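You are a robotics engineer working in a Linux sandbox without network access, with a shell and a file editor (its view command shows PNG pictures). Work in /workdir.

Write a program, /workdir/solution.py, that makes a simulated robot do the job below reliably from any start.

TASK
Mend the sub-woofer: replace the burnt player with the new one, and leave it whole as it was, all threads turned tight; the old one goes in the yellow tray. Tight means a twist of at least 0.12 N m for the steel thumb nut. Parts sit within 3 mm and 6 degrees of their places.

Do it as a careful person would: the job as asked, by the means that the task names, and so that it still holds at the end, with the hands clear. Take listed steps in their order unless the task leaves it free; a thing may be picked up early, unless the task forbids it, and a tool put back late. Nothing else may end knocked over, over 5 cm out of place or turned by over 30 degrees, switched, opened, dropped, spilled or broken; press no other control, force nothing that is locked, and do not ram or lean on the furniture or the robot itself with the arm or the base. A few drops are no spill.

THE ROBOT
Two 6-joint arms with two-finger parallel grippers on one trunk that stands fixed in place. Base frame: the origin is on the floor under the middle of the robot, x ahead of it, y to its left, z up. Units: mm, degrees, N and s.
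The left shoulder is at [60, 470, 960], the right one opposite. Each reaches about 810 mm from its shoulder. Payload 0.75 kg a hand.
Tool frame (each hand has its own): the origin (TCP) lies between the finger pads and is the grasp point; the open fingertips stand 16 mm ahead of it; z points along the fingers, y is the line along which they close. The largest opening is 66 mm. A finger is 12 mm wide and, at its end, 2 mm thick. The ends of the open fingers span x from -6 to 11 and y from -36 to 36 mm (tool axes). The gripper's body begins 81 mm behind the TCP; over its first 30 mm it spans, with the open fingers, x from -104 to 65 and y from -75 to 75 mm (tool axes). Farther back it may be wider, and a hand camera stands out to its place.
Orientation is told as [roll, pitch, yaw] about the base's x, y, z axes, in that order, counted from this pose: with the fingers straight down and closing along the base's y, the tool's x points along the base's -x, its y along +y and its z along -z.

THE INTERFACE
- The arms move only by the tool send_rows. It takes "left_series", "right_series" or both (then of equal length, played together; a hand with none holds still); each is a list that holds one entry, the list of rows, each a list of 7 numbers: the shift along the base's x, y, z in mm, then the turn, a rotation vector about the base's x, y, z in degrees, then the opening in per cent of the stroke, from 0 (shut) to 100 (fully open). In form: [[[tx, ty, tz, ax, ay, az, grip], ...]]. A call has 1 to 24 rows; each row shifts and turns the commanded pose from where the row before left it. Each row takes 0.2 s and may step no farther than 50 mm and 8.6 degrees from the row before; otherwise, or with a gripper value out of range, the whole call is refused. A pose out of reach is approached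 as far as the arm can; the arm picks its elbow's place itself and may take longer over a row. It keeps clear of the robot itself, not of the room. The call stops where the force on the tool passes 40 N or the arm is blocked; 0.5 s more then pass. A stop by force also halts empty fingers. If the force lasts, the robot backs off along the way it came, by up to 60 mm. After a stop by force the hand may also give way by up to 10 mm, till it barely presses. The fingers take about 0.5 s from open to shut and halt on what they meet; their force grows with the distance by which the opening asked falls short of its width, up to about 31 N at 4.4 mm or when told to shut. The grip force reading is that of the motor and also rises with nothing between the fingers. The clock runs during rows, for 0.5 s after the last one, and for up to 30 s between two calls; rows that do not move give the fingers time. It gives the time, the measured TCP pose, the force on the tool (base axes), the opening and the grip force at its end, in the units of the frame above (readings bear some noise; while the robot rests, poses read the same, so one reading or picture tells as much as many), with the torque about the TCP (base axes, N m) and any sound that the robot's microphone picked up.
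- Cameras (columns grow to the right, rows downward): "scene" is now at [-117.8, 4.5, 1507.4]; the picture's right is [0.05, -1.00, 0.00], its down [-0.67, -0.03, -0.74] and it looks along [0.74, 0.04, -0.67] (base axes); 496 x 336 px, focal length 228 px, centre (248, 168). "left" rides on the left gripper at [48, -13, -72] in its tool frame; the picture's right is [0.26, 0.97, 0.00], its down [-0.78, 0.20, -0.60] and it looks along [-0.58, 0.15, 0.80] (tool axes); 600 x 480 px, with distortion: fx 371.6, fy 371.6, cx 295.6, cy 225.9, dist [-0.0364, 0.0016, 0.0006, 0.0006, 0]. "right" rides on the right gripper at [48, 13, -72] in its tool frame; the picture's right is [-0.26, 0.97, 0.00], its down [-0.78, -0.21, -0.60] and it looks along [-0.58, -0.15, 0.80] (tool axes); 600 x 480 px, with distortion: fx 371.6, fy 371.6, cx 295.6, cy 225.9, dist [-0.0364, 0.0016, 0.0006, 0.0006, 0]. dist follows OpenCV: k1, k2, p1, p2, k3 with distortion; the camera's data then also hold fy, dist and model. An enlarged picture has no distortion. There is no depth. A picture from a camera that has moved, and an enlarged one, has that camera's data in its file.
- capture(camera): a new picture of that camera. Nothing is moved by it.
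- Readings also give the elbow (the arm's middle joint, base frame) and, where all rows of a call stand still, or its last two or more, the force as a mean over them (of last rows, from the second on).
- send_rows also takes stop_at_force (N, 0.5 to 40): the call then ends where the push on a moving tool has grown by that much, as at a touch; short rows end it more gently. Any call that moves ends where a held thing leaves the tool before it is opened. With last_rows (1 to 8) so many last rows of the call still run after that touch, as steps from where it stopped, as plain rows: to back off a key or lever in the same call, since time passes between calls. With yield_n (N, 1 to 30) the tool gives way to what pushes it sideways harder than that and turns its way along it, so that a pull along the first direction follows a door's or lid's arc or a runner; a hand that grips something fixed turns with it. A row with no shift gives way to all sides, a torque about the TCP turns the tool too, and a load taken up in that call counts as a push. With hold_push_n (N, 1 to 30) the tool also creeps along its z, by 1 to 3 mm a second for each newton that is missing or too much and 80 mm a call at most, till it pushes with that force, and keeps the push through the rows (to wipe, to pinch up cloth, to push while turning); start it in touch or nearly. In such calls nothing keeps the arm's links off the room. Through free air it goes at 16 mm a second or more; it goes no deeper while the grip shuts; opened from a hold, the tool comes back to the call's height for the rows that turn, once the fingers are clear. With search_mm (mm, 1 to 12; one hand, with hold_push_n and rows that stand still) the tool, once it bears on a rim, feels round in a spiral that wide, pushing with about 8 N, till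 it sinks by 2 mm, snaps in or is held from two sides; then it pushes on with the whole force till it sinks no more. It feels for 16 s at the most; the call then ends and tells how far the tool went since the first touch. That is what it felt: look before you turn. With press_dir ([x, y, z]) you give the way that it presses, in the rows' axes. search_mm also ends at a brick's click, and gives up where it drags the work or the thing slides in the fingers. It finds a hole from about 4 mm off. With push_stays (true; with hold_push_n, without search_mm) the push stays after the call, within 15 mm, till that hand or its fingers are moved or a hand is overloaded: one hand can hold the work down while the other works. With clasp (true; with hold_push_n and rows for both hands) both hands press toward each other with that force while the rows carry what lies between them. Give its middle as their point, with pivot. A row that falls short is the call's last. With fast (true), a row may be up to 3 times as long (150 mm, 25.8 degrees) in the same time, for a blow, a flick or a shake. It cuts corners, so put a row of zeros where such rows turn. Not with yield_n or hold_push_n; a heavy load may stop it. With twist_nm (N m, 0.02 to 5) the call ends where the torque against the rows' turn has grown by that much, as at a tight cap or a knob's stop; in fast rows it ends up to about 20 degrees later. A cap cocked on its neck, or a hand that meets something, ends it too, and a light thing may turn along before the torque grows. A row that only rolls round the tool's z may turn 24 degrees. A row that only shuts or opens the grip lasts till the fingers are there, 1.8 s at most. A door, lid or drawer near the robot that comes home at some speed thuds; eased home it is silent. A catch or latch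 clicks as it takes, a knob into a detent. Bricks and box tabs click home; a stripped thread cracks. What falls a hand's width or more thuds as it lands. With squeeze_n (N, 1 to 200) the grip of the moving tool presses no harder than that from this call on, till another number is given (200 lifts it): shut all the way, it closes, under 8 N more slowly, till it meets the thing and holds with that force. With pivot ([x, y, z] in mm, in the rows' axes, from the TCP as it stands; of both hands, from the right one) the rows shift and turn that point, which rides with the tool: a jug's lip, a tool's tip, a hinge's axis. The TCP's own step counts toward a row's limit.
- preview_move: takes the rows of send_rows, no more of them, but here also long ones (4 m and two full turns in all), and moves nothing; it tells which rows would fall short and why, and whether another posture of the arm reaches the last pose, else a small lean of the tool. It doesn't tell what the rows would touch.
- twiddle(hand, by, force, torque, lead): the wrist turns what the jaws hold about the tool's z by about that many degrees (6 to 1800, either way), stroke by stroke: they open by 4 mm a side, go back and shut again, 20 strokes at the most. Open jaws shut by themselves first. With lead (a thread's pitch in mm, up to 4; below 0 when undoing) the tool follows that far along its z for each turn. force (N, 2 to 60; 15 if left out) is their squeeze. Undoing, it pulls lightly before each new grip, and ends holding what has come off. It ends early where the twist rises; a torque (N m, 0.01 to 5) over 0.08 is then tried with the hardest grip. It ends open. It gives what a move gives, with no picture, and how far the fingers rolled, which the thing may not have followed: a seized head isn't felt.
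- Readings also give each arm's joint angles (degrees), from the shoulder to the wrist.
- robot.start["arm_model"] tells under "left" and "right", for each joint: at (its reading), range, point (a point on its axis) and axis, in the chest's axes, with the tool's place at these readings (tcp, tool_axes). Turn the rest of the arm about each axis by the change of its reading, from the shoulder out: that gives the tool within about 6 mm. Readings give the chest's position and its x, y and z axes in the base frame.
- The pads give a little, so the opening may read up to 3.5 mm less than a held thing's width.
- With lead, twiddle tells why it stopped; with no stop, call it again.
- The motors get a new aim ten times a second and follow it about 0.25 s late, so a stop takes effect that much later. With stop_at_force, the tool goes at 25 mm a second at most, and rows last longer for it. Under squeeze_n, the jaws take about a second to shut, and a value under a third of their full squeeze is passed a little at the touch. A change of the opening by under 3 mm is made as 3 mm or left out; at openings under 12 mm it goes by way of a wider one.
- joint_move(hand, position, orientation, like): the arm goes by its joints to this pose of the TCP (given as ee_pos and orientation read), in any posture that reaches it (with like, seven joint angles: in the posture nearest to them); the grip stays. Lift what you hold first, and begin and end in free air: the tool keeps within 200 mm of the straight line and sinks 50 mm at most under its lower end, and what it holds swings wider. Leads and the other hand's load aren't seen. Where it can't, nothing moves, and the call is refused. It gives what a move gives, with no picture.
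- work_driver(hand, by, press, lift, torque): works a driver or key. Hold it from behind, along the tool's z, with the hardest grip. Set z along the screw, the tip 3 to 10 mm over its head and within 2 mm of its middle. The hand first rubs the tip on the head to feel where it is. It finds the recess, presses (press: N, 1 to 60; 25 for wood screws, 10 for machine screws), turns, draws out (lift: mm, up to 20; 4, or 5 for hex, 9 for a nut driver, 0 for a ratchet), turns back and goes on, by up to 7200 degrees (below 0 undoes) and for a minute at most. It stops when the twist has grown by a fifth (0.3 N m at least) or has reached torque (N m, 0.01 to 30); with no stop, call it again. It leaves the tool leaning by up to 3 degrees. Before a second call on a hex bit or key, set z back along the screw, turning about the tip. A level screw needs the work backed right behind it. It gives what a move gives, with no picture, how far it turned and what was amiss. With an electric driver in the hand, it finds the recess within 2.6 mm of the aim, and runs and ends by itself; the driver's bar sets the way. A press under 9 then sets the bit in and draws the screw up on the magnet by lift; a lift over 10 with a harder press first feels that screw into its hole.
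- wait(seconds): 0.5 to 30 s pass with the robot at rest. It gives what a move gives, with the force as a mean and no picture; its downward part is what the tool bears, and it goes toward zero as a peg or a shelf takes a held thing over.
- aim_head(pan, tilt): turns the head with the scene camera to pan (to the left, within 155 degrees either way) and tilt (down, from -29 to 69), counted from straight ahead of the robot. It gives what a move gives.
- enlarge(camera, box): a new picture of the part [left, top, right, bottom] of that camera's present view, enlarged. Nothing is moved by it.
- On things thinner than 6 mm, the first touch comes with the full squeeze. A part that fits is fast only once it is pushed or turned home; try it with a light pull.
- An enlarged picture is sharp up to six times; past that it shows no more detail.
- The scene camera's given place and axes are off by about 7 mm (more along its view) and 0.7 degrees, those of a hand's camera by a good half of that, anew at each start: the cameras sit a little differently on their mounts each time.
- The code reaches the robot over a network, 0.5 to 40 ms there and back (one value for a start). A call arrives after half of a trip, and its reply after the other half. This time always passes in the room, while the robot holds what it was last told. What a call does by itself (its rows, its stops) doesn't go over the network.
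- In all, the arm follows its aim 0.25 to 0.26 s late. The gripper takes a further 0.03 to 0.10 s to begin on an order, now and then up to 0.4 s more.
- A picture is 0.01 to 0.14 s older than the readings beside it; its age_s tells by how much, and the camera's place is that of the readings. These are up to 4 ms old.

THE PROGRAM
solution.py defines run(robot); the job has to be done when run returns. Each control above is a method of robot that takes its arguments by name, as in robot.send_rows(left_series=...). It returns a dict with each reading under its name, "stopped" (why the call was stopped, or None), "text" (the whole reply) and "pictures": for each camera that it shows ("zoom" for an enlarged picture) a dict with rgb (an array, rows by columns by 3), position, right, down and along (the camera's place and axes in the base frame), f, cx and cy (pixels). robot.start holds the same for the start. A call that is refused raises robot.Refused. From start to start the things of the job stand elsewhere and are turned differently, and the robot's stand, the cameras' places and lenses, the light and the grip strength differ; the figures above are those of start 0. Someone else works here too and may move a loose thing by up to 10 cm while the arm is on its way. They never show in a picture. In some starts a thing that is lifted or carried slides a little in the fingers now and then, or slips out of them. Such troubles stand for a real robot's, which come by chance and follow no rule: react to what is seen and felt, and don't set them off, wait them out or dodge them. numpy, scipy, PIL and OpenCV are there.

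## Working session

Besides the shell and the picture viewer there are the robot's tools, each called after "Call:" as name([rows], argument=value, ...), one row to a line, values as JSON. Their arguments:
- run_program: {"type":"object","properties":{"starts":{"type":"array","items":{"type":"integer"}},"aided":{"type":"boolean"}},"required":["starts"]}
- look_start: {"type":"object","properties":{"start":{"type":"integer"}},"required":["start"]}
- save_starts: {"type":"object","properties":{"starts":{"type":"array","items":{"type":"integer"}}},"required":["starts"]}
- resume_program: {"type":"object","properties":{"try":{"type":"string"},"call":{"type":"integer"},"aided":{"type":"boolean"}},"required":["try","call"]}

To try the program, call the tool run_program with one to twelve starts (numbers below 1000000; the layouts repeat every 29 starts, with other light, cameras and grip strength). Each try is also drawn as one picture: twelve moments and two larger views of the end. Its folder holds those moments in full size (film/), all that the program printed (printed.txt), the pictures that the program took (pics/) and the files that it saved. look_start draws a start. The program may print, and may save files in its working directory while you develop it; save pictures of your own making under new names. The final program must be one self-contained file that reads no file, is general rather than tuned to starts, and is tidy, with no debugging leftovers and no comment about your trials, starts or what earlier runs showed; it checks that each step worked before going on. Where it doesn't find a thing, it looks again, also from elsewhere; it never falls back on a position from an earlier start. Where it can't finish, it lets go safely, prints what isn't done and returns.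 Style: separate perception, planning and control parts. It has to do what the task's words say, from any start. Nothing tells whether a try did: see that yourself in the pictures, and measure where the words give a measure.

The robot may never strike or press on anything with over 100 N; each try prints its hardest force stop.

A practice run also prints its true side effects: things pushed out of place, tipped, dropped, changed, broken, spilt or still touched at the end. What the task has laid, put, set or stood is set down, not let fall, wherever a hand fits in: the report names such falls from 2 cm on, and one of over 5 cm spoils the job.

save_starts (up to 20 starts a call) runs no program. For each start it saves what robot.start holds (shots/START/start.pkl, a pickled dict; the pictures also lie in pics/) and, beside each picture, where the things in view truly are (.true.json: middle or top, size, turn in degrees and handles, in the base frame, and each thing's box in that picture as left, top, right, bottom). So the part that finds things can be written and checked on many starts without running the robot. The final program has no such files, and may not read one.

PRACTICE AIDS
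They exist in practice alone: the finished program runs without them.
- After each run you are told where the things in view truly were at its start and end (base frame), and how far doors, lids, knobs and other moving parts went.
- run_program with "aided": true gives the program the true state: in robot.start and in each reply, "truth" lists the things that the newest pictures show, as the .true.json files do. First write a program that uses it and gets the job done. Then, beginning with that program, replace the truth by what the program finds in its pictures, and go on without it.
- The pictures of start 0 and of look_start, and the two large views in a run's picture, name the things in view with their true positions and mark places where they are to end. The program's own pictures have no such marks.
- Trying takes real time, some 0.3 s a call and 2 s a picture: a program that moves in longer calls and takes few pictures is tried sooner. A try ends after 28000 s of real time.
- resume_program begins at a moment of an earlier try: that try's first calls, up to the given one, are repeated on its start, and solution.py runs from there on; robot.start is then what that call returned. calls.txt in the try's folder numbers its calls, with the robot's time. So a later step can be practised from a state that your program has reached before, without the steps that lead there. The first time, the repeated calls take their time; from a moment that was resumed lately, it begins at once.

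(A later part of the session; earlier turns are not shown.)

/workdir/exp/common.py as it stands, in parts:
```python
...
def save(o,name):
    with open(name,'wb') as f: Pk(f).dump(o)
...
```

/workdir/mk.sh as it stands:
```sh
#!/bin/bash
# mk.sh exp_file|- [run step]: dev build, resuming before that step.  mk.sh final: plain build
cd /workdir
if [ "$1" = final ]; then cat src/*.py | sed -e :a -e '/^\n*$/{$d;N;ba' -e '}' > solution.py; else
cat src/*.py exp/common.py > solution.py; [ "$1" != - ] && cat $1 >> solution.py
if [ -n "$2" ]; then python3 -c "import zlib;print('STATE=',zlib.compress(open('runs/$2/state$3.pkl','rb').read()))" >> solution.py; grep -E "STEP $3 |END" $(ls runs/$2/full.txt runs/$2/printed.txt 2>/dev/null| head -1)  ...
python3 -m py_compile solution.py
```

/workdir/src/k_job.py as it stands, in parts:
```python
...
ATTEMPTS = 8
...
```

Call:
run_program(starts=[2015,2002,2006,2007,2011,2012,2013,2014,2017,2019,2022,2025])

```text
start 2015: the program ran to its end; ended at 1830 s after 1222 calls; force stops 0; side effects: none; picture: runs/060_start2015/film.png
truly, at the start (base frame, mm): new player middle [524.0, -43.0, 756.0], turned -144.0 degrees; sub-woofer face panel middle [545.0, 150.0, 870.0], turned -90.0 degrees; black control knob middle [469.0, 188.0, 890.0], turned -90.0 degrees; black control knob middle [505.0, 188.0, 890.0], turned -90.0 degrees; black control knob middle [541.0, 188.0, 890.0], turned -90.0 degrees; burnt player middle [515.0, 112.0, 866.0], turned -90.0 degrees; yellow tray top [382.0, -22.0, 744.0], turned 85.0 degrees; yellow tray middle [382.0, -22.0, 751.0], turned 85.0 degrees; small sub-woofer middle [545.0, 150.0, 817.0], turned -90.0 degrees
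truly, at the end (base frame, mm): new player middle [522.0, 110.0, 866.0], turned -87.0 degrees; clamp frame middle [520.0, 110.0, 861.0], turned -87.0 degrees; sub-woofer face panel middle [549.0, 149.0, 870.0], turned -87.0 degrees; black control knob middle [471.0, 183.0, 890.0], turned -88.0 degrees; black control knob middle [507.0, 185.0, 890.0], turned -87.0 degrees; black control knob middle [543.0, 186.0, 890.0], turned -89.0 degrees; burnt player middle [381.0, -24.0, 760.0], turned 175.0 degrees; yellow tray top [382.0, -22.0, 744.0], turned 85.0 degrees
Tightened thumb nut 2 to 0.16 N m.
Tightened thumb nut 1 to 0.16 N m.
Tightened thumb nut 2 to 0.13 N m.
The sub-woofer is mended.

start 2002: the program ran to its end; ended at 2054 s after 1383 calls; force stops 0; side effects: none; picture: runs/060_start2002/film.png
truly, at the start (base frame, mm): new player middle [567.0, -189.0, 756.0], turned 73.0 degrees; sub-woofer face panel middle [445.0, -50.0, 870.0], turned -90.0 degrees; black control knob middle [369.0, -12.0, 890.0], turned -90.0 degrees; black control knob middle [405.0, -12.0, 890.0], turned -90.0 degrees; black control knob middle [441.0, -12.0, 890.0], turned -90.0 degrees; burnt player middle [415.0, -88.0, 866.0], turned -90.0 degrees; yellow tray top [404.0, -205.0, 744.0], turned 178.0 degrees; small sub-woofer middle [445.0, -50.0, 817.0], turned -90.0 degrees; yellow tray middle [404.0, -205.0, 751.0], turned 178.0 degrees; rear right speaker middle [525.0, 325.0, 792.0], turned -90.0 degrees; sub-woofer leaflet middle [716.0, 114.0, 873.0], turned -101.0 degrees
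truly, at the end (base frame, mm): new player middle [424.0, -101.0, 866.0], turned -87.0 degrees; clamp frame middle [425.0, -100.0, 862.0], turned -87.0 degrees; steel thumb nut middle [478.0, -98.0, 870.0], turned 167.0 degrees; sub-woofer face panel middle [453.0, -62.0, 870.0], turned -87.0 degrees; black control knob middle [375.0, -28.0, 890.0], turned -87.0 degrees; black control knob middle [411.0, -26.0, 890.0], turned -87.0 degrees; black control knob middle [447.0, -24.0, 890.0], turned -89.0 degrees; burnt player middle [404.0, -207.0, 760.0], turned -92.0 degrees; yellow tray top [404.0, -205.0, 744.0], turned 178.0 degrees; yellow audio lead middle [333.0, 502.0, 742.0]; red audio lead middle [405.0, 515.0, 743.0]; purple jack plug middle [280.0, 614.0, 746.0], turned -180.0 degrees; yellow jack plug middle [315.0, 613.0, 746.0], turned -178.0 degrees; yellow jack plug middle [350.0, 613.0, 746.0], turned -1.0 degrees; front right speaker middle [525.0, 420.0, 792.0], turned -90.0 degrees; red jack plug middle [387.0, 613.0, 746.0], turned -180.0 degrees
Tightened thumb nut 2 to 0.15 N m.
Tightened thumb nut 1 to 0.25 N m.
Tightened thumb nut 2 to 0.23 N m.
The sub-woofer is mended.

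start 2006: the program ran to its end; ended at 1960 s after 1197 calls; force stops 0; side effects: none; picture: runs/060_start2006/film.png
truly, at the start (base frame, mm): new player middle [528.0, -114.0, 756.0], turned 152.0 degrees; sub-woofer face panel middle [445.0, 50.0, 870.0], turned -90.0 degrees; black control knob middle [369.0, 88.0, 890.0], turned -90.0 degrees; black control knob middle [405.0, 88.0, 890.0], turned -90.0 degrees; black control knob middle [441.0, 88.0, 890.0], turned -90.0 degrees; burnt player middle [415.0, 12.0, 866.0], turned -90.0 degrees; yellow tray top [383.0, -112.0, 744.0], turned -4.0 degrees; small sub-woofer middle [445.0, 50.0, 817.0], turned -90.0 degrees; yellow tray middle [383.0, -112.0, 751.0], turned -4.0 degrees; rear right speaker middle [525.0, 425.0, 792.0], turned -90.0 degrees
truly, at the end (base frame, mm): new player middle [409.0, 28.0, 866.0], turned -96.0 degrees; clamp frame middle [408.0, 29.0, 861.0], turned -96.0 degrees; sub-woofer face panel middle [443.0, 63.0, 870.0], turned -97.0 degrees; black control knob middle [372.0, 109.0, 890.0], turned -97.0 degrees; black control knob middle [407.0, 105.0, 890.0], turned -111.0 degrees; black control knob middle [443.0, 101.0, 890.0], turned -100.0 degrees; burnt player middle [382.0, -113.0, 760.0], turned -93.0 degrees; yellow tray top [383.0, -112.0, 744.0], turned -4.0 degrees; yellow audio lead middle [333.0, 602.0, 742.0]; rear right speaker middle [525.0, 425.0, 792.0], turned -90.0 degrees; front right speaker middle [525.0, 520.0, 792.0], turned -90.0 degrees; red audio lead middle [405.0, 615.0, 743.0]
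Trying again: the new player is not where it was expected.
Tightened thumb nut 2 to 0.16 N m.
Tightened thumb nut 1 to 0.21 N m.
Tightened thumb nut 2 to 0.23 N m.
The sub-woofer is mended.

start 2007: the program ran to its end; ended at 1869 s after 1173 calls; force stops 0; side effects: none; picture: runs/060_start2007/film.png
truly, at the start (base frame, mm): new player middle [496.0, -46.0, 756.0], turned -176.0 degrees; sub-woofer face panel middle [445.0, 100.0, 870.0], turned -90.0 degrees; black control knob middle [369.0, 138.0, 890.0], turned -90.0 degrees; black control knob middle [405.0, 138.0, 890.0], turned -90.0 degrees; black control knob middle [441.0, 138.0, 890.0], turned -90.0 degrees; burnt player middle [415.0, 62.0, 866.0], turned -90.0 degrees; yellow tray top [363.0, -86.0, 744.0], turned -121.0 degrees; small sub-woofer middle [445.0, 100.0, 817.0], turned -90.0 degrees; yellow tray middle [363.0, -86.0, 751.0], turned -121.0 degrees; rear right speaker middle [525.0, 475.0, 792.0], turned -90.0 degrees; sub-woofer leaflet middle [718.0, 199.0, 873.0], turned -98.0 degrees
truly, at the end (base frame, mm): new player middle [414.0, 65.0, 866.0], turned -93.0 degrees; clamp frame middle [413.0, 66.0, 861.0], turned -93.0 degrees; sub-woofer face panel middle [446.0, 101.0, 870.0], turned -93.0 degrees; black control knob middle [372.0, 143.0, 890.0], turned -93.0 degrees; black control knob middle [408.0, 141.0, 890.0], turned -93.0 degrees; black control knob middle [444.0, 139.0, 890.0], turned -93.0 degrees; burnt player middle [363.0, -87.0, 760.0], turned 165.0 degrees; yellow tray top [363.0, -86.0, 744.0], turned -121.0 degrees; rear right speaker middle [525.0, 475.0, 792.0], turned -90.0 degrees; yellow audio lead middle [333.0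, 652.0, 742.0]; front right speaker middle [525.0, 570.0, 792.0], turned -90.0 degrees; red audio lead middle [405.0, 665.0, 743.0]
Tightened thumb nut 2 to 0.16 N m.
Tightened thumb nut 1 to 0.25 N m.
Tightened thumb nut 2 to 0.26 N m.
The sub-woofer is mended.

start 2011: the program ran to its end; ended at 979 s after 541 calls; force stops 0; side effects: sub cabinet was pushed out of place; sub dead is still touched; sub clamp is still touched; picture: runs/060_start2011/film.png
truly, at the start (base frame, mm): new player middle [605.0, -58.0, 756.0], turned -8.0 degrees; sub-woofer face panel middle [445.0, 50.0, 870.0], turned -90.0 degrees; black control knob middle [369.0, 88.0, 890.0], turned -90.0 degrees; black control knob middle [405.0, 88.0, 890.0], turned -90.0 degrees; black control knob middle [441.0, 88.0, 890.0], turned -90.0 degrees; burnt player middle [415.0, 12.0, 866.0], turned -90.0 degrees; yellow tray top [382.0, -148.0, 744.0], turned 13.0 degrees; small sub-woofer middle [445.0, 50.0, 817.0], turned -90.0 degrees; yellow tray middle [382.0, -148.0, 751.0], turned 13.0 degrees; rear right speaker middle [525.0, 425.0, 792.0], turned -90.0 degrees
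truly, at the end (base frame, mm): new player middle [605.0, -58.0, 756.0], turned -8.0 degrees; clamp frame middle [253.0, 417.0, 1074.0], turned -90.0 degrees; steel thumb nut middle [322.0, 97.0, 856.0], turned -62.0 degrees; steel thumb nut middle [372.0, 100.0, 856.0], turned -81.0 degrees; sub-woofer face panel middle [342.0, 318.0, 760.0], turned 4.0 degrees; black control knob middle [463.0, 287.0, 747.0], turned -118.0 degrees; black control knob middle [509.0, 271.0, 747.0], turned -57.0 degrees; black control knob middle [552.0, 242.0, 747.0], turned -89.0 degrees; burnt player middle [252.0, 418.0, 1077.0], turned -90.0 degrees; yellow tray top [382.0, -148.0, 744.0], turned 13.0 degrees; yellow audio lead middle [333.0, 602.0, 742.0]; rear right speaker middle [525.0, 425.0, 792.0], turned -90.0 degrees; front right speaker middle [525.0, 520.0, 792.0], turned -90.0 degrees; red audio lead middle [405.0, 615.0, 743.0]
Trying again: the clamp frame is not where it was expected.
Trying again: the sub-woofer is not where it was expected.
Trying again: something is in the way of the left hand.
Trying again: the sub-woofer is not where it was expected.
Trying again: the sub-woofer is not where it was expected.
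Trying again: the sub-woofer is not where it was expected.
Trying again: the sub-woofer is not where it was expected.
Stopped: the sub-woofer is not where it was expected. Not done: lift off the clamp frame; put the burnt player in the tray; put in the new player; put back the clamp frame; screw on thumb nut 1; screw on thumb nut 2; tighten thumb nut 1; tighten thumb nut 2; press the face panel home; press knob 1 home; press knob 2 home; press knob 3 home; slide the sub-woofer back.

start 2012: the program ran to its end; ended at 1954 s after 1266 calls; force stops 0; side effects: none; picture: runs/060_start2012/film.png
truly, at the start (base frame, mm): new player middle [390.0, 305.0, 756.0], turned 7.0 degrees; sub-woofer face panel middle [495.0, 150.0, 870.0], turned -90.0 degrees; black control knob middle [419.0, 188.0, 890.0], turned -90.0 degrees; black control knob middle [455.0, 188.0, 890.0], turned -90.0 degrees; burnt player middle [465.0, 112.0, 866.0], turned -90.0 degrees; yellow tray top [397.0, -15.0, 744.0], turned -111.0 degrees; yellow tray middle [397.0, -15.0, 751.0], turned -111.0 degrees; small sub-woofer middle [495.0, 150.0, 817.0], turned -90.0 degrees; rear right speaker middle [575.0, 525.0, 792.0], turned -90.0 degrees
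truly, at the end (base frame, mm): new player middle [466.0, 109.0, 866.0], turned -88.0 degrees; clamp frame middle [465.0, 109.0, 861.0], turned -88.0 degrees; sub-woofer face panel middle [494.0, 148.0, 870.0], turned -88.0 degrees; black control knob middle [417.0, 183.0, 890.0], turned -89.0 degrees; black control knob middle [453.0, 184.0, 890.0], turned -88.0 degrees; black control knob middle [489.0, 186.0, 890.0], turned -90.0 degrees; burnt player middle [396.0, -15.0, 760.0], turned 159.0 degrees; yellow tray top [397.0, -15.0, 744.0], turned -111.0 degrees
Tightened thumb nut 2 to 0.16 N m.
Tightened thumb nut 1 to 0.22 N m.
Tightened thumb nut 2 to 0.24 N m.
The sub-woofer is mended.

start 2013: the program ran to its end; ended at 1813 s after 1167 calls; force stops 0; side effects: none; picture: runs/060_start2013/film.png
truly, at the start (base frame, mm): new player middle [308.0, 212.0, 756.0], turned 142.0 degrees; clamp frame middle [365.0, 12.0, 861.0], turned -90.0 degrees; sub-woofer face panel middle [395.0, 50.0, 870.0], turned -90.0 degrees; black control knob middle [319.0, 88.0, 890.0], turned -90.0 degrees; black control knob middle [355.0, 88.0, 890.0], turned -90.0 degrees; black control knob middle [391.0, 88.0, 890.0], turned -90.0 degrees; burnt player middle [365.0, 12.0, 866.0], turned -90.0 degrees; yellow tray top [373.0, -155.0, 744.0], turned -142.0 degrees; small sub-woofer middle [395.0, 50.0, 817.0], turned -90.0 degrees; yellow tray middle [373.0, -155.0, 751.0], turned -142.0 degrees
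truly, at the end (base frame, mm): new player middle [369.0, 7.0, 866.0], turned -85.0 degrees; clamp frame middle [368.0, 7.0, 861.0], turned -85.0 degrees; sub-woofer face panel middle [396.0, 47.0, 870.0], turned -85.0 degrees; black control knob middle [317.0, 78.0, 890.0], turned -85.0 degrees; black control knob middle [352.0, 81.0, 890.0], turned -87.0 degrees; black control knob middle [388.0, 85.0, 890.0], turned -87.0 degrees; burnt player middle [374.0, -155.0, 760.0], turned -52.0 degrees; yellow tray top [373.0, -155.0, 744.0], turned -142.0 degrees; rear right speaker middle [475.0, 425.0, 792.0], turned -90.0 degrees; front right speaker middle [475.0, 520.0, 792.0], turned -90.0 degrees; yellow audio lead middle [283.0, 602.0, 742.0]; red audio lead middle [355.0, 615.0, 743.0]; test player middle [475.0, 633.0, 777.0], turned -90.0 degrees; yellow jack plug middle [265.0, 713.0, 746.0], turned -178.0 degrees; purple jack plug middle [230.0, 714.0, 746.0], turned -180.0 degrees; yellow jack plug middle [300.0, 713.0, 746.0], turned -1.0 degrees
Trying again: the new player is not where it was expected.
Trying again: the face panel is not where it was expected.
Tightened thumb nut 2 to 0.16 N m.
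Tightened thumb nut 1 to 0.27 N m.
Tightened thumb nut 2 to 0.23 N m.
The sub-woofer is mended.

start 2014: the program ran to its end; ended at 1926 s after 1241 calls; force stops 0; side effects: none; picture: runs/060_start2014/film.png
truly, at the start (base frame, mm): new player middle [313.0, 151.0, 756.0], turned 76.0 degrees; sub-woofer face panel middle [445.0, 0.0, 870.0], turned -90.0 degrees; black control knob middle [369.0, 38.0, 890.0], turned -90.0 degrees; burnt player middle [415.0, -38.0, 866.0], turned -90.0 degrees; yellow tray top [355.0, -202.0, 744.0], turned 134.0 degrees; small sub-woofer middle [445.0, 0.0, 817.0], turned -90.0 degrees; yellow tray middle [355.0, -202.0, 751.0], turned 134.0 degrees; rear right speaker middle [525.0, 375.0, 792.0], turned -90.0 degrees; sub-woofer leaflet middle [728.0, 108.0, 873.0], turned -78.0 degrees; front right speaker middle [525.0, 470.0, 792.0], turned -90.0 degrees
truly, at the end (base frame, mm): new player middle [419.0, -43.0, 866.0], turned -85.0 degrees; clamp frame middle [418.0, -42.0, 861.0], turned -86.0 degrees; sub-woofer face panel middle [446.0, -3.0, 870.0], turned -85.0 degrees; black control knob middle [367.0, 29.0, 890.0], turned -86.0 degrees; black control knob middle [403.0, 32.0, 890.0], turned -86.0 degrees; black control knob middle [439.0, 35.0, 890.0], turned -87.0 degrees; burnt player middle [352.0, -204.0, 760.0], turned -137.0 degrees; yellow tray top [355.0, -202.0, 744.0], turned 134.0 degrees; yellow audio lead middle [333.0, 552.0, 742.0]; red audio lead middle [405.0, 565.0, 743.0]; front right speaker middle [525.0, 470.0, 792.0], turned -90.0 degrees; rear right speaker middle [525.0, 375.0, 792.0], turned -90.0 degrees; yellow tray middle [355.0, -202.0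, 751.0], turned 134.0 degrees; test player middle [525.0, 583.0, 777.0], turned -90.0 degrees
Tightened thumb nut 2 to 0.15 N m.
Tightened thumb nut 1 to 0.24 N m.
Tightened thumb nut 2 to 0.21 N m.
The sub-woofer is mended.

start 2017: the program ran to its end; ended at 1822 s after 1142 calls; force stops 0; side effects: none; picture: runs/060_start2017/film.png
truly, at the start (base frame, mm): new player middle [442.0, -141.0, 756.0], turned -19.0 degrees; clamp frame middle [415.0, 12.0, 861.0], turned -90.0 degrees; sub-woofer face panel middle [445.0, 50.0, 870.0], turned -90.0 degrees; black control knob middle [369.0, 88.0, 890.0], turned -90.0 degrees; black control knob middle [405.0, 88.0, 890.0], turned -90.0 degrees; black control knob middle [441.0, 88.0, 890.0], turned -90.0 degrees; burnt player middle [415.0, 12.0, 866.0], turned -90.0 degrees; yellow tray top [304.0, -154.0, 744.0], turned -79.0 degrees; yellow tray middle [304.0, -154.0, 751.0], turned -79.0 degrees; small sub-woofer middle [445.0, 50.0, 817.0], turned -90.0 degrees
truly, at the end (base frame, mm): new player middle [414.0, 23.0, 866.0], turned -96.0 degrees; clamp frame middle [414.0, 23.0, 861.0], turned -96.0 degrees; sub-woofer face panel middle [448.0, 57.0, 870.0], turned -96.0 degrees; black control knob middle [412.0, 99.0, 890.0], turned -96.0 degrees; black control knob middle [448.0, 96.0, 890.0], turned -96.0 degrees; burnt player middle [300.0, -156.0, 760.0], turned -168.0 degrees; yellow tray top [304.0, -154.0, 744.0], turned -79.0 degrees; yellow audio lead middle [333.0, 602.0, 742.0]; rear right speaker middle [525.0, 425.0, 792.0], turned -90.0 degrees; front right speaker middle [525.0, 520.0, 792.0], turned -90.0 degrees; red audio lead middle [405.0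, 615.0, 743.0]; yellow tray middle [304.0, -154.0, 751.0], turned -79.0 degrees
Tightened thumb nut 2 to 0.14 N m.
Tightened thumb nut 1 to 0.30 N m.
Tightened thumb nut 2 to 0.23 N m.
The sub-woofer is mended.

start 2019: the program ran to its end; ended at 1953 s after 1243 calls; force stops 0; side effects: none; picture: runs/060_start2019/film.png
truly, at the start (base frame, mm): new player middle [550.0, -161.0, 756.0], turned -137.0 degrees; sub-woofer face panel middle [445.0, 0.0, 870.0], turned -90.0 degrees; black control knob middle [369.0, 38.0, 890.0], turned -90.0 degrees; black control knob middle [405.0, 38.0, 890.0], turned -90.0 degrees; black control knob middle [441.0, 38.0, 890.0], turned -90.0 degrees; burnt player middle [415.0, -38.0, 866.0], turned -90.0 degrees; yellow tray top [340.0, -204.0, 744.0], turned -88.0 degrees; yellow tray middle [340.0, -204.0, 751.0], turned -88.0 degrees; small sub-woofer middle [445.0, 0.0, 817.0], turned -90.0 degrees
truly, at the end (base frame, mm): new player middle [418.0, -42.0, 866.0], turned -86.0 degrees; clamp frame middle [417.0, -42.0, 861.0], turned -86.0 degrees; sub-woofer face panel middle [445.0, -3.0, 870.0], turned -86.0 degrees; black control knob middle [367.0, 30.0, 890.0], turned -86.0 degrees; black control knob middle [402.0, 33.0, 890.0], turned -95.0 degrees; black control knob middle [438.0, 35.0, 890.0], turned -86.0 degrees; burnt player middle [339.0, -202.0, 760.0], turned 3.0 degrees; yellow tray top [340.0, -204.0, 744.0], turned -88.0 degrees; yellow audio lead middle [333.0, 552.0, 742.0]; red audio lead middle [405.0, 565.0, 743.0]; front right speaker middle [525.0, 470.0, 792.0], turned -90.0 degrees; rear right speaker middle [525.0, 375.0, 792.0], turned -90.0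 degrees; purple jack plug middle [280.0, 664.0, 746.0], turned -180.0 degrees; yellow tray middle [340.0, -204.0, 751.0], turned -88.0 degrees; test player middle [525.0, 583.0, 777.0], turned -90.0 degrees
Tightened thumb nut 2 to 0.16 N m.
Tightened thumb nut 1 to 0.21 N m.
Tightened thumb nut 2 to 0.23 N m.
Trying again: the face panel is not where it was expected.
The sub-woofer is mended.

start 2022: the program ran to its end; ended at 1944 s after 1281 calls; force stops 0; side effects: none; picture: runs/060_start2022/film.png
truly, at the start (base frame, mm): new player middle [482.0, -175.0, 756.0], turned -75.0 degrees; sub-woofer face panel middle [445.0, 0.0, 870.0], turned -90.0 degrees; black control knob middle [369.0, 38.0, 890.0], turned -90.0 degrees; black control knob middle [405.0, 38.0, 890.0], turned -90.0 degrees; black control knob middle [441.0, 38.0, 890.0], turned -90.0 degrees; burnt player middle [415.0, -38.0, 866.0], turned -90.0 degrees; yellow tray top [353.0, -197.0, 744.0], turned -102.0 degrees; small sub-woofer middle [445.0, 0.0, 817.0], turned -90.0 degrees; yellow tray middle [353.0, -197.0, 751.0], turned -102.0 degrees; sub-woofer leaflet middle [706.0, 97.0, 873.0], turned -96.0 degrees; rear right speaker middle [525.0, 375.0, 792.0], turned -90.0 degrees
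truly, at the end (base frame, mm): new player middle [416.0, -41.0, 866.0], turned -87.0 degrees; clamp frame middle [415.0, -41.0, 861.0], turned -87.0 degrees; sub-woofer face panel middle [444.0, -2.0, 870.0], turned -87.0 degrees; black control knob middle [366.0, 32.0, 890.0], turned -95.0 degrees; black control knob middle [402.0, 34.0, 890.0], turned -87.0 degrees; black control knob middle [438.0, 36.0, 890.0], turned -98.0 degrees; burnt player middle [356.0, -196.0, 760.0], turned -11.0 degrees; yellow tray top [353.0, -197.0, 744.0], turned -102.0 degrees; yellow audio lead middle [333.0, 552.0, 742.0]; red audio lead middle [405.0, 565.0, 743.0]; front right speaker middle [525.0, 470.0, 792.0], turned -90.0 degrees; rear right speaker middle [525.0, 375.0, 792.0], turned -90.0 degrees; yellow tray middle [353.0, -197.0, 751.0], turned -102.0 degrees; test player middle [525.0, 583.0, 777.0], turned -90.0 degrees
Tightened thumb nut 2 to 0.13 N m.
Tightened thumb nut 1 to 0.27 N m.
Tightened thumb nut 2 to 0.19 N m.
The sub-woofer is mended.

start 2025: the program ran to its end; ended at 1977 s after 1270 calls; force stops 0; side effects: none; picture: runs/060_start2025/film.png
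truly, at the start (base frame, mm): new player middle [500.0, -54.0, 756.0], turned 34.0 degrees; clamp frame middle [365.0, 62.0, 861.0], turned -90.0 degrees; sub-woofer face panel middle [395.0, 100.0, 870.0], turned -90.0 degrees; black control knob middle [319.0, 138.0, 890.0], turned -90.0 degrees; black control knob middle [355.0, 138.0, 890.0], turned -90.0 degrees; black control knob middle [391.0, 138.0, 890.0], turned -90.0 degrees; burnt player middle [365.0, 62.0, 866.0], turned -90.0 degrees; yellow tray top [340.0, -92.0, 744.0], turned 93.0 degrees; yellow tray middle [340.0, -92.0, 751.0], turned 93.0 degrees; small sub-woofer middle [395.0, 100.0, 817.0], turned -90.0 degrees
truly, at the end (base frame, mm): new player middle [366.0, 58.0, 866.0], turned -89.0 degrees; clamp frame middle [365.0, 58.0, 861.0], turned -89.0 degrees; sub-woofer face panel middle [396.0, 96.0, 870.0], turned -89.0 degrees; black control knob middle [319.0, 133.0, 890.0], turned -113.0 degrees; black control knob middle [355.0, 134.0, 890.0], turned -86.0 degrees; black control knob middle [391.0, 134.0, 890.0], turned -89.0 degrees; burnt player middle [339.0, -92.0, 760.0], turned -178.0 degrees; yellow tray top [340.0, -92.0, 744.0], turned 93.0 degrees; rear right speaker middle [475.0, 475.0, 792.0], turned -90.0 degrees; front right speaker middle [475.0, 570.0, 792.0], turned -90.0 degrees; yellow audio lead middle [283.0, 652.0, 742.0]; red audio lead middle [355.0, 665.0, 743.0]
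Trying again: the face panel is not where it was expected.
Trying again: the clamp frame is not where it was expected.
Tightened thumb nut 2 to 0.15 N m.
Tightened thumb nut 1 to 0.23 N m.
Tightened thumb nut 2 to 0.21 N m.
Trying again: the face panel is not where it was expected.
The sub-woofer is mended.
```

```bash
cd /workdir && cp solution.py old/final_060.py && cp -r src old/src_060; ls runs/060_start2011/film; ls runs/060_start2011/pics | grep png | tail -70 | tr '\n' ' '; cat src/i_eyes.py
```

```text
00_0s.png
01_48s.png
02_85s.png
03_114s.png
04_176s.png
05_273s.png
06_379s.png
07_526s.png
08_655s.png
09_806s.png
10_892s.png
11_979s.png
110_left.png 173_left.png 182_left.png 184_left.png 189_left.png 208_left.png 218_left.png 220_left.png 224_left.png 239_left.png 247_left.png 251_left.png 256_left.png 325_left.png 333_left.png 336_left.png 345_left.png 350_left.png 354_left.png 359_left.png 364_left.png 368_left.png 373_left.png 377_left.png 382_left.png 388_left.png 400_left.png 401_left.png 410_left.png 413_left.png 422_left.png 426_left.png 430_left.png 435_left.png 439_left.png 444_left.png 448_left.png 453_left.png 457_left.png 468_left.png 482_left.png 483_left.png 491_left.png 493_left.png 497_left.png 520_left.png 522_scene.png 523_zoom.png 526_left.png 531_left.png 533_scene.png 534_zoom.png 536_left.png 545_left.png 550_left.png 552_scene.png 553_zoom.png 555_left.png 560_left.png 562_scene.png 563_zoom.png 566_left.png 571_left.png 573_scene.png 574_zoom.png 576_left.png 581_left.png 583_scene.png 584_zoom.png 587_left.png # ======================================================================================
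# Looking: taking pictures from the right places, and keeping the beliefs up to date
# ======================================================================================

TABLE_GUESS = 740.
FOUND, SURE = .42, .6  # the least scores at which a thing counts as seen, and as found where it wasn't expected


class Eyes:
    def __init__(self, robot, bench, hands, calibration):
        self.robot, self.bench, self.hands, self.calibration = robot, bench, hands, calibration
        self.scene_fix = np.eye(4)  # brings the scene camera into line with the hands

    # ---- pictures

    def zoomed(self, camera, view, points):
        """An enlarged picture of these points (camera frame), if they are in the camera's view."""
        pixels, size = view.project(points), (view.width, view.height)
        low, high = np.clip(pixels.min(0), 0, size), np.clip(pixels.max(0), 0, size)
        if (high - low).min() < 20:
            return view
        return View(self.robot.enlarge(camera=camera, box=[int(value) for value in (*low, *high)])["pictures"]["zoom"])

    def scene(self, centre, reach):
        view = View(self.robot.capture(camera="scene")["pictures"]["scene"])
        corners = centre + grid((-1, 1), (-1, 1), (0, 1)) * np.r_[np.broadcast_to(reach, 2), 40]
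        view = self.zoomed("scene", view, apply(inv(self.scene_fix @ view.read), corners))
        view.pose = self.scene_fix @ view.read
        return view

    def through(self, hand, of_load=False):
        view, mount = View(self.robot.capture(camera=hand.side)["pictures"][hand.side]), self.calibration.mount(hand.side)
        view.pose = hand.pose @ mount
        view.screens.append((finger_shape(hand.opening, .7), inv(mount)))
        if hand.load and not of_load:
            view.screens.append((hand.load.shape, inv(mount) @ hand.load.local))
        return view

    def look_at(self, hand, target, distance, roll=0., lean=0.):
        tool = viewpoint(hand.arm, hand.told_mount, target, distance, roll, lean)
        while apply(tool, TIP * UP)[2] < self.bench.table + CRUISE + 10:
            distance += 10
            tool = viewpoint(hand.arm, hand.told_mount, target, distance, roll, lean)
        hand.grip = 100.
        hand.travel(tool)
        return self.through(hand)

    def views_around(self, centre):
        """Views for a search, nearest first, each with the middle and the radius of what it covers."""
        for hand in self.hands.values():
            hand.retire()
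        centre = np.r_[centre[:2], self.bench.table]
        tiles = sorted(grid((330, 560), np.arange(-460, 461, 230), [centre[2]]), key=lambda tile: norm(tile - centre))
        for tile in [centre] + tiles:
            yield self.scene(tile, 170), tile, 135
        for tile in [centre] + tiles[:6]:
            for hand in sorted(self.hands.values(), key=lambda hand: norm(tile - hand.arm.shoulder)):
                if 330 < norm(tile - hand.arm.shoulder) < 800 and not hand.load:
                    view = self.look_at(hand, tile, 340)
                    hand.retire()
                    yield view, tile, 150

    # ---- the sub-woofer

    def spot_woofer(self, view, centre, radius, rise):
        shape = self.bench.assembly()
        score, T = best_standing(view, shape, overhead_guesses(view, shape, centre, radius, range(0, 360, 4)), rise)
        return level(T) if score > FOUND - .07 else None

    def survey(self):
        """Finds the things of the job, gauges both arms against the sub-woofer and maps the table."""
        for hand in self.hands.values():
            hand.restate_aim()
            hand.retire()
        for pan in (0, 35, -35):
            self.robot.aim_head(pan=pan, tilt=52)
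            middle = apply(spin(pan), (460, 0, TABLE_GUESS))
            wide = self.scene(middle, (280, 600))
            box = self.spot_woofer(wide, middle, 400, 3)
            if box is not None:
                box = self.spot_woofer(self.scene(apply(box, DECK * UP), 150), box[:3, 3], 40, 5)
            if box is not None:
                break
        else:
            raise Mishap("the sub-woofer was not found")
        self.calibration.state[-4:] = *box[:3, 3], heading(box)
        for hand in sorted(self.hands.values(), key=lambda hand: norm(box[:3, 3] - hand.arm.shoulder)):
            self.gauge(hand)
        self.scene_fix = self.calibration.box() @ inv(box) @ self.scene_fix
        wide.pose = self.scene_fix @ wide.read
        middle[2] = self.bench.table
        for part in (self.bench.tray, self.bench.new):
            self.seek(part, part.pose[:3, 3] if self.spot(wide, part, middle, 400) else middle)
        self.bench.ground = ground_map(wide, self.bench.resting(), self.bench.table)

    def gauge(self, hand):
        """Learns where the camera sits from the fingers, then the arm's errors from several views."""
        stations = (280, 0, 0), (230, 55, 5), (230, -55, 5), (190, 0, 25), (170, 0, 0)
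        best = 0.
        for station in stations:
            self.look_at(hand, apply(self.calibration.box(), PANEL_TOP * UP), *station)
            views, shapes = [], []
            for opening in (36, Hand.STROKE):
                hand.set_grip(opening)
                views.insert(0, View(self.robot.capture(camera=hand.side)["pictures"][hand.side]))
                shapes.insert(0, finger_shape(hand.opening))
            score, seen = fit_fingers(views, shapes, inv(hand.told_mount))
            if score > best:
                best, self.calibration.mounts[hand.side] = score, inv(seen)
            if best > .6:
                break
        for station in stations:
            self.sight(hand, self.look_at(hand, apply(self.calibration.box(), PANEL_TOP * UP), *station), 0)
        hand.retire()

    def sight(self, hand, view=None, doubt=1.5):
        """Measures the sub-woofer from a hand's camera. It may have slid by `doubt` mm, or been moved."""
        whole, shape, calibration = view or self.through(hand), self.bench.assembly(), self.calibration
        view = whole.behind(part for part in self.bench.parts if part.carrier is self.bench.woofer and not part.seated)
        frame = inv(calibration.mount(hand.side))

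        def best_fit(reach):
            expected = inv(view.pose) @ calibration.box()
            starts = [expected] + (swivel_guesses(view, shape, expected, reach) if reach else [])
            return max((refine(view, shape, expected, frame, (20, 20, 20, 6, 6, 6) if not doubt else (8, 8, 3, 1, 1, 4), start)
                        for start in starts), key=lambda fit: fit.merit)

        fit = best_fit(0)
        if fit.merit < .62 or not doubt:
            fit = best_fit(70)
        if fit.merit < FOUND:
            box = self.spot_woofer(view, calibration.box()[:3, 3], 140, 2)
            if box is not None:
                calibration.move_box(box)
                fit = best_fit(20)
        if fit.merit < FOUND:
            raise Lost(self.bench.woofer)
        sighting = hand.side, hand.read, hand.joints, fit, frame
        calibration.doubt_box(doubt, doubt / 2)
        if calibration.surprise(*sighting) > 6:
            calibration.doubt_box(15, 6)
        calibration.learn(*sighting)
        whole.pose = hand.pose @ calibration.mount(hand.side)
        return whole

    def inspect(self, hand):
        """Measures the sub-woofer from where all of it is in view."""
        self.sight(hand, self.look_at(hand, apply(self.calibration.box(), PANEL_TOP * UP), 210))

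    # ---- loose parts

    def accept(self, view, part, guesses, rise, lean=.7, least=FOUND):
        """Takes the best of the guesses for the part's place, if the picture bears it out.
        Less will do where it is just as believed, so that a part may be half hidden."""
        others = [other.pose[:3, 3] for other in self.bench.resting(part) if other.width == part.width]
        guesses = [guess for guess in guesses if all(norm(guess[:3, 3] - other) > 14 for other in others)]
        score, T = best_standing(view, part.shape, guesses, rise, lean)
        unmoved = T is not None and part.pose is not None and norm(gap(T, part.pose)[:6 if part.period else 3]) < 4
        if score < least - .12 * unmoved:
            return False
        T = level(T) @ slope(T) if part in self.bench.flat else level(T)
        if part.pose is not None and part.period < 360:
            change = heading(T) - heading(part.pose)
            T = T @ spin((wrap(change, part.period) if part.period else 0) - change)
        aboard = T[2, 3] > self.bench.table + DECK - 10 and part is not self.bench.panel
        part.place(T, self.bench.woofer if aboard else None)
        return True

    def spot(self, view, part, centre, radius):
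        """Looks for a part that stands within the radius of the centre and at its level, or that lies as before."""
        guesses = overhead_guesses(view, part.shape, centre, radius, np.arange(0, part.period or 1, 5))
        if part.pose is not None:
            guesses.append(level(pose(part.pose[:3, :3], np.r_[part.pose[:2, 3], centre[2]])))
        if part not in self.bench.flat:
            return self.accept(view, part, guesses, .3)
        return self.accept(view, part, guesses + guesses_near(view, part.shape, part.pose), 1, 2, (FOUND + SURE) / 2)

    def search(self, view, part, centre, radius):
        """Looks for a part at every level over a place of the table, and for a flat one also askew."""
        if part not in self.bench.flat:
            return any(self.spot(view, part, centre + floor * UP, radius) for floor in self.bench.floors(part))
        centres = [centre + height * UP for height in (0, 28, 55, DECK + 2, DECK + 25)]
        return self.accept(view, part, askew_guesses(view, part.shape, centres, radius, np.arange(0, part.period, 5)), 10, 8, SURE)

    def confirm(self, hand, part):
        """Measures a thing from close by, where it is believed to be."""
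        view = self.through(hand)
        if self.bench.woofer in (part, part.carrier):
            view = self.sight(hand, view).behind(player for player in (self.bench.old, self.bench.new) if player.seated)
        if not (part is self.bench.woofer or part.seated or self.accept(view, part, guesses_near(view, part.shape, part.pose), 2)):
            raise Lost(part)

    def locate(self, hand, part):
        """Looks for a part from well above the place where it was last seen."""
        place = self.bench.footing(part)
        if not self.spot(self.look_at(hand, place + part.height * UP, 200 + part.half[0]), part, place, 120):
            raise Lost(part)

    def review(self, near):
        """Has the scene camera check the loose things that someone may have moved to or from a place."""
        for part in (self.bench.tray, self.bench.new):
            place = self.bench.footing(part)
            if part.carrier is None and norm(place - near) < 300 and not self.spot(self.scene(place, 170), part, place, 120):
                self.seek(part, place)

    def find_again(self, part):
        """Looks for a thing that has gone: first from over its last place, then everywhere."""
        bench, place = self.bench, part.pose[:3, 3]
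        hand = min(self.hands.values(), key=lambda hand: norm(hand.pose[:3, 3] - place))
        if hand.load:
            return self.seek(part, place)
        if part is not bench.panel and norm(bench.off_seat(part)[:2]) < 30 and self.in_seat(hand, part):
            return
        centre = np.r_[place[:2], bench.table]
        views = (self.look_at(hand, centre + 50 * UP, 230 + part.half[0], *station) for station in ((0, 0), (60, 10), (-60, 10)))
        if not any(self.search(view, part, centre, 120) for view in views):
            self.seek(part, place)
        off = bench.off_seat(part)
        if norm(off[:2]) < 12 and (not part.period or part is bench.panel and off[2] < 6):
            bench.seat(part, THREAD_LENGTH * (part in bench.nuts))

    def in_seat(self, hand, part):
        """Finds the sub-woofer anew, and tells whether the part is in its seat there."""
        bench, place = self.bench, part.pose
        try:
            view = self.sight(hand, self.look_at(hand, np.r_[place[:2, 3], bench.table + DECK], 190))
        except Lost:
            self.seek(bench.woofer, place[:3, 3])
            return True
        if part is bench.woofer:
            return True
        if not part.seated:
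            bench.seat(part, THREAD_LENGTH * (part in bench.nuts))
        score, T = best_standing(view, part.shape, [part.pose])
        if score < FOUND - .1 or norm(gap(T, part.pose)[:3]) > 3:
            part.place(place)
        return part.seated

    def seek(self, part, near):
        """Searches the whole table for a thing."""
        for view, centre, radius in self.views_around(near):
            if part is self.bench.woofer:
                box = self.spot_woofer(view, centre, radius + 100, 2)
                if box is not None:
                    return self.calibration.move_box(box)
            elif self.search(view, part, centre, radius):
                return
        raise Mishap(f"the {part.name} was not found")

    def check_load(self, hand, part, held, standing=False):
        """How a part sits between the fingers. One view tells little of its depth, but while the
        part is still standing its height is known, and later it can only have slid downward."""
        view, camera = self.through(hand, of_load=True), inv(self.calibration.mount(hand.side))
        pads = shift(1.5, 0, TIP - 4)
        if standing:
            spread, starts = (2.5, .6, .15, .4, .6, 1.5), grid((0, -3, 3), [0], [0], [0])
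        elif part is self.bench.panel:
            spread, starts = (1, .3, 2, 2, 5, 4), grid([0], (0, 3), (0, -5, 5), (0, -3, 3, -6, 6))
        elif part.period:
            spread, starts = (2, .3, 2, 1, 5, 1.5), grid((0, -3, 3), (0, 3, 6), (0, -5, 5), [0])
        else:
            spread, starts = (.3, .2, 1, .2, .4, 1), grid([0], (0, 2.5, 5), [0], [0])
        starts = [camera @ pads @ motion((x, 0, z, 0, swing, roll)) @ inv(pads) @ held for x, z, swing, roll in starts]
        fit = max((refine(view, part.shape, camera @ held, camera @ pads, spread, start) for start in starts),
                  key=lambda fit: fit.merit)
        return inv(camera) @ fit.T if fit.merit > .37 else held
```

View /workdir/runs/060_start2011/film.png

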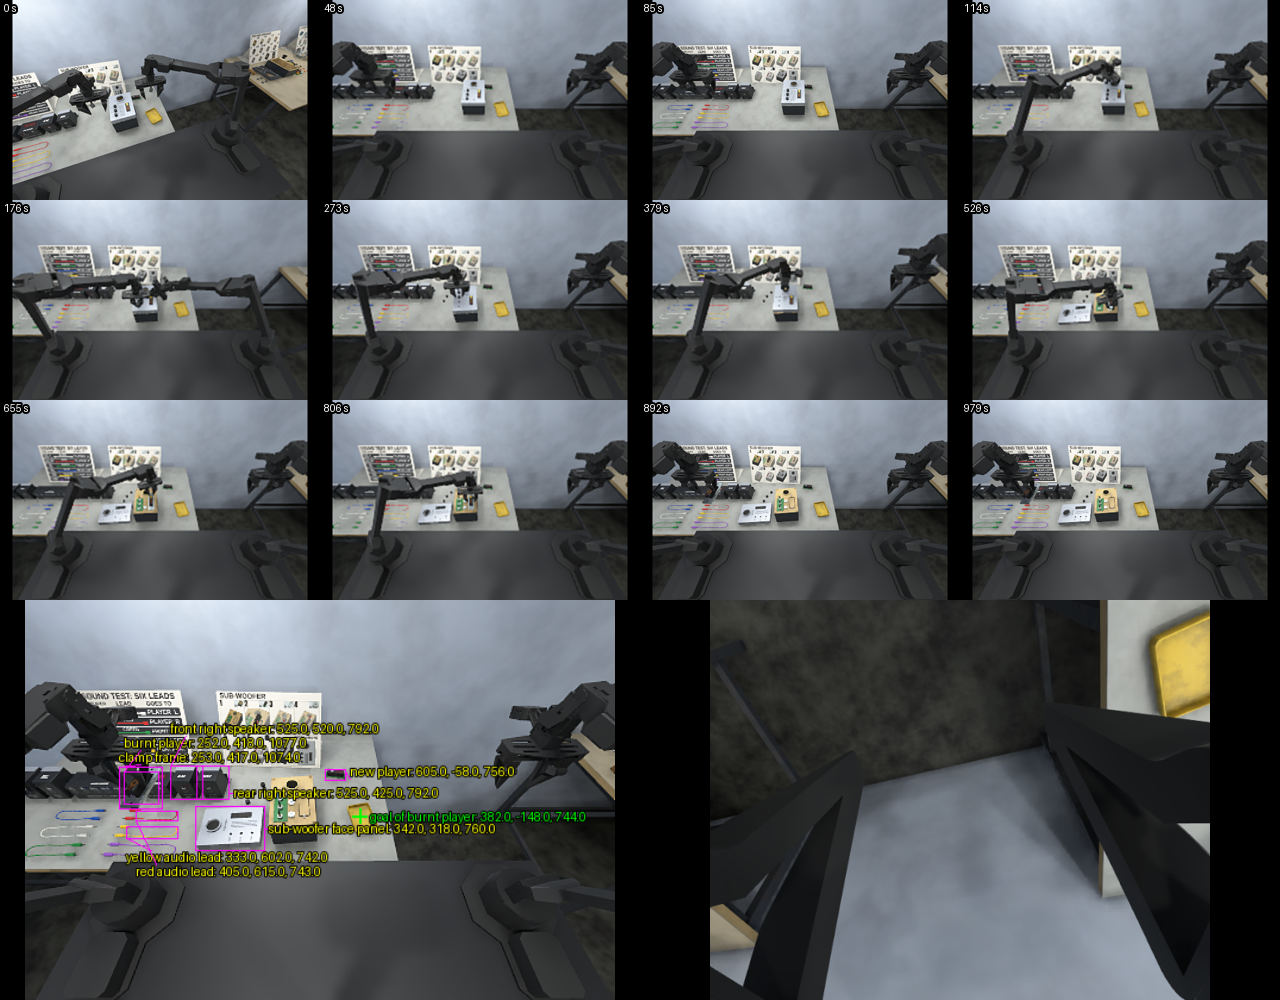

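```bash
cd /workdir && python3 - <<'E'
from PIL import Image,ImageDraw
n=[457,468,482,483,491,493,497,520,526]
W=Image.new('RGB',(1500,1200))
for i,k in enumerate(n):
    im=Image.open(f'runs/060_start2011/pics/{k}_left.png').convert('RGB').resize((500,400)); ImageDraw.Draw(im).text((5,5),str(k),fill='red'); W.paste(im,(500*(i%3),400*(i//3)))
W.save('view/a.jpg',quality=88)
E
sed -n 415,482p runs/060_start2011/calls.txt | awk '{printf "%s:%s%s ",$1,$2,substr($4,1,1)}'
```

```text
415:759.6s 416:760.5s 417:761.4s 418:762.3s 419:762.3c 420:763.3s 421:764.2s 422:765.1s 423:766.0s 424:767.0s 425:767.9s 426:768.8s 427:769.7s 428:770.6s 429:771.9s 430:777.3s 431:778.2s 432:778.2c 433:778.3c 434:780.5s 435:781.4s 436:782.3s 437:783.2s 438:784.1s 439:785.1s 440:786.8s 441:786.8c 442:792.3s 443:792.3c 444:794.5s 445:796.7s 446:798.1s 447:798.1c 448:799.1s 449:800.0s 450:800.9s 451:801.8s 452:802.7s 453:803.6s 454:804.6s 455:805.5s 456:806.4s 457:807.3s 458:808.8s 459:809.7s 460:810.6s 461:811.5s 462:812.4s 463:813.5s 464:814.5s 465:816.4s 466:817.1j 467:817.8j 468:821.6s 469:821.6c 470:827.5s 471:827.5c 472:827.5e 473:833.5s 474:836.8s 475:836.8c 476:840.1s 477:840.8j 478:841.5j 479:846.9s 480:846.9c 481:852.7s 482:852.7c 
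```

View /workdir/view/a.jpg

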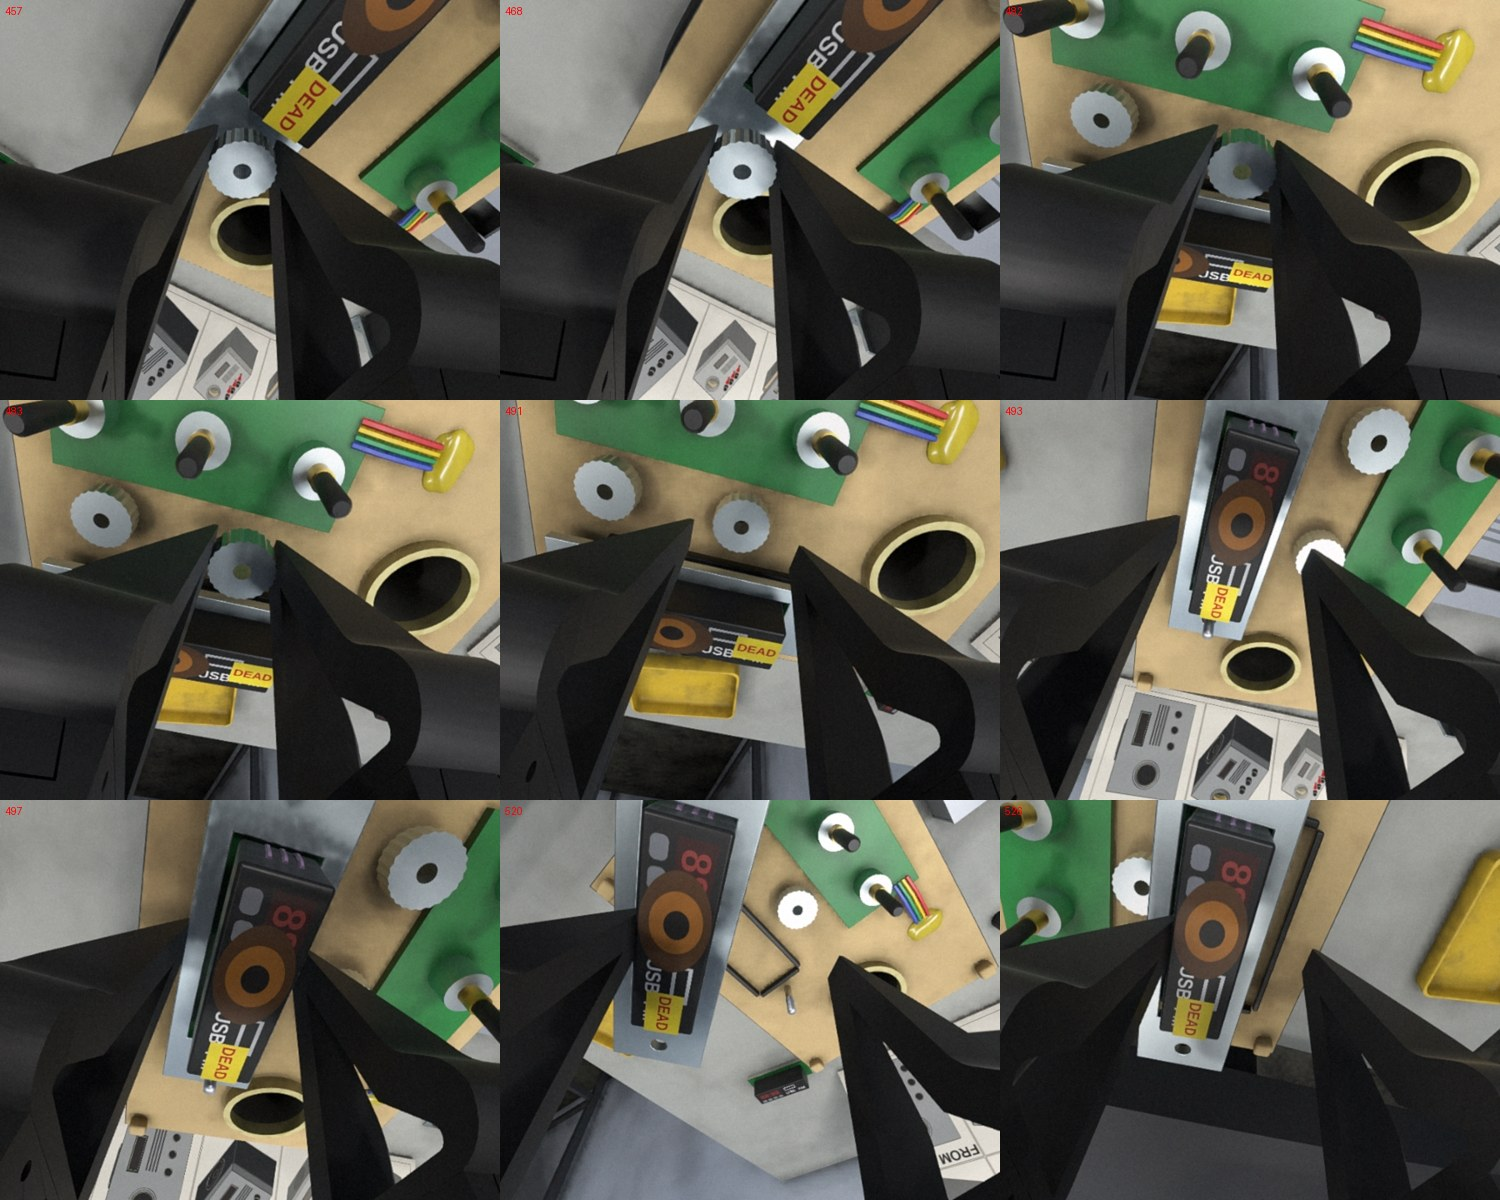

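```bash
cd /workdir && cat > exp/stop16.py <<'E'
STOP=16; ATTEMPTS=4
_run=run
def run(robot):
    _run(robot); raise RuntimeError('dev build: stopped on purpose')
E
./mk.sh exp/stop16.py
```

```text
(no output)
```

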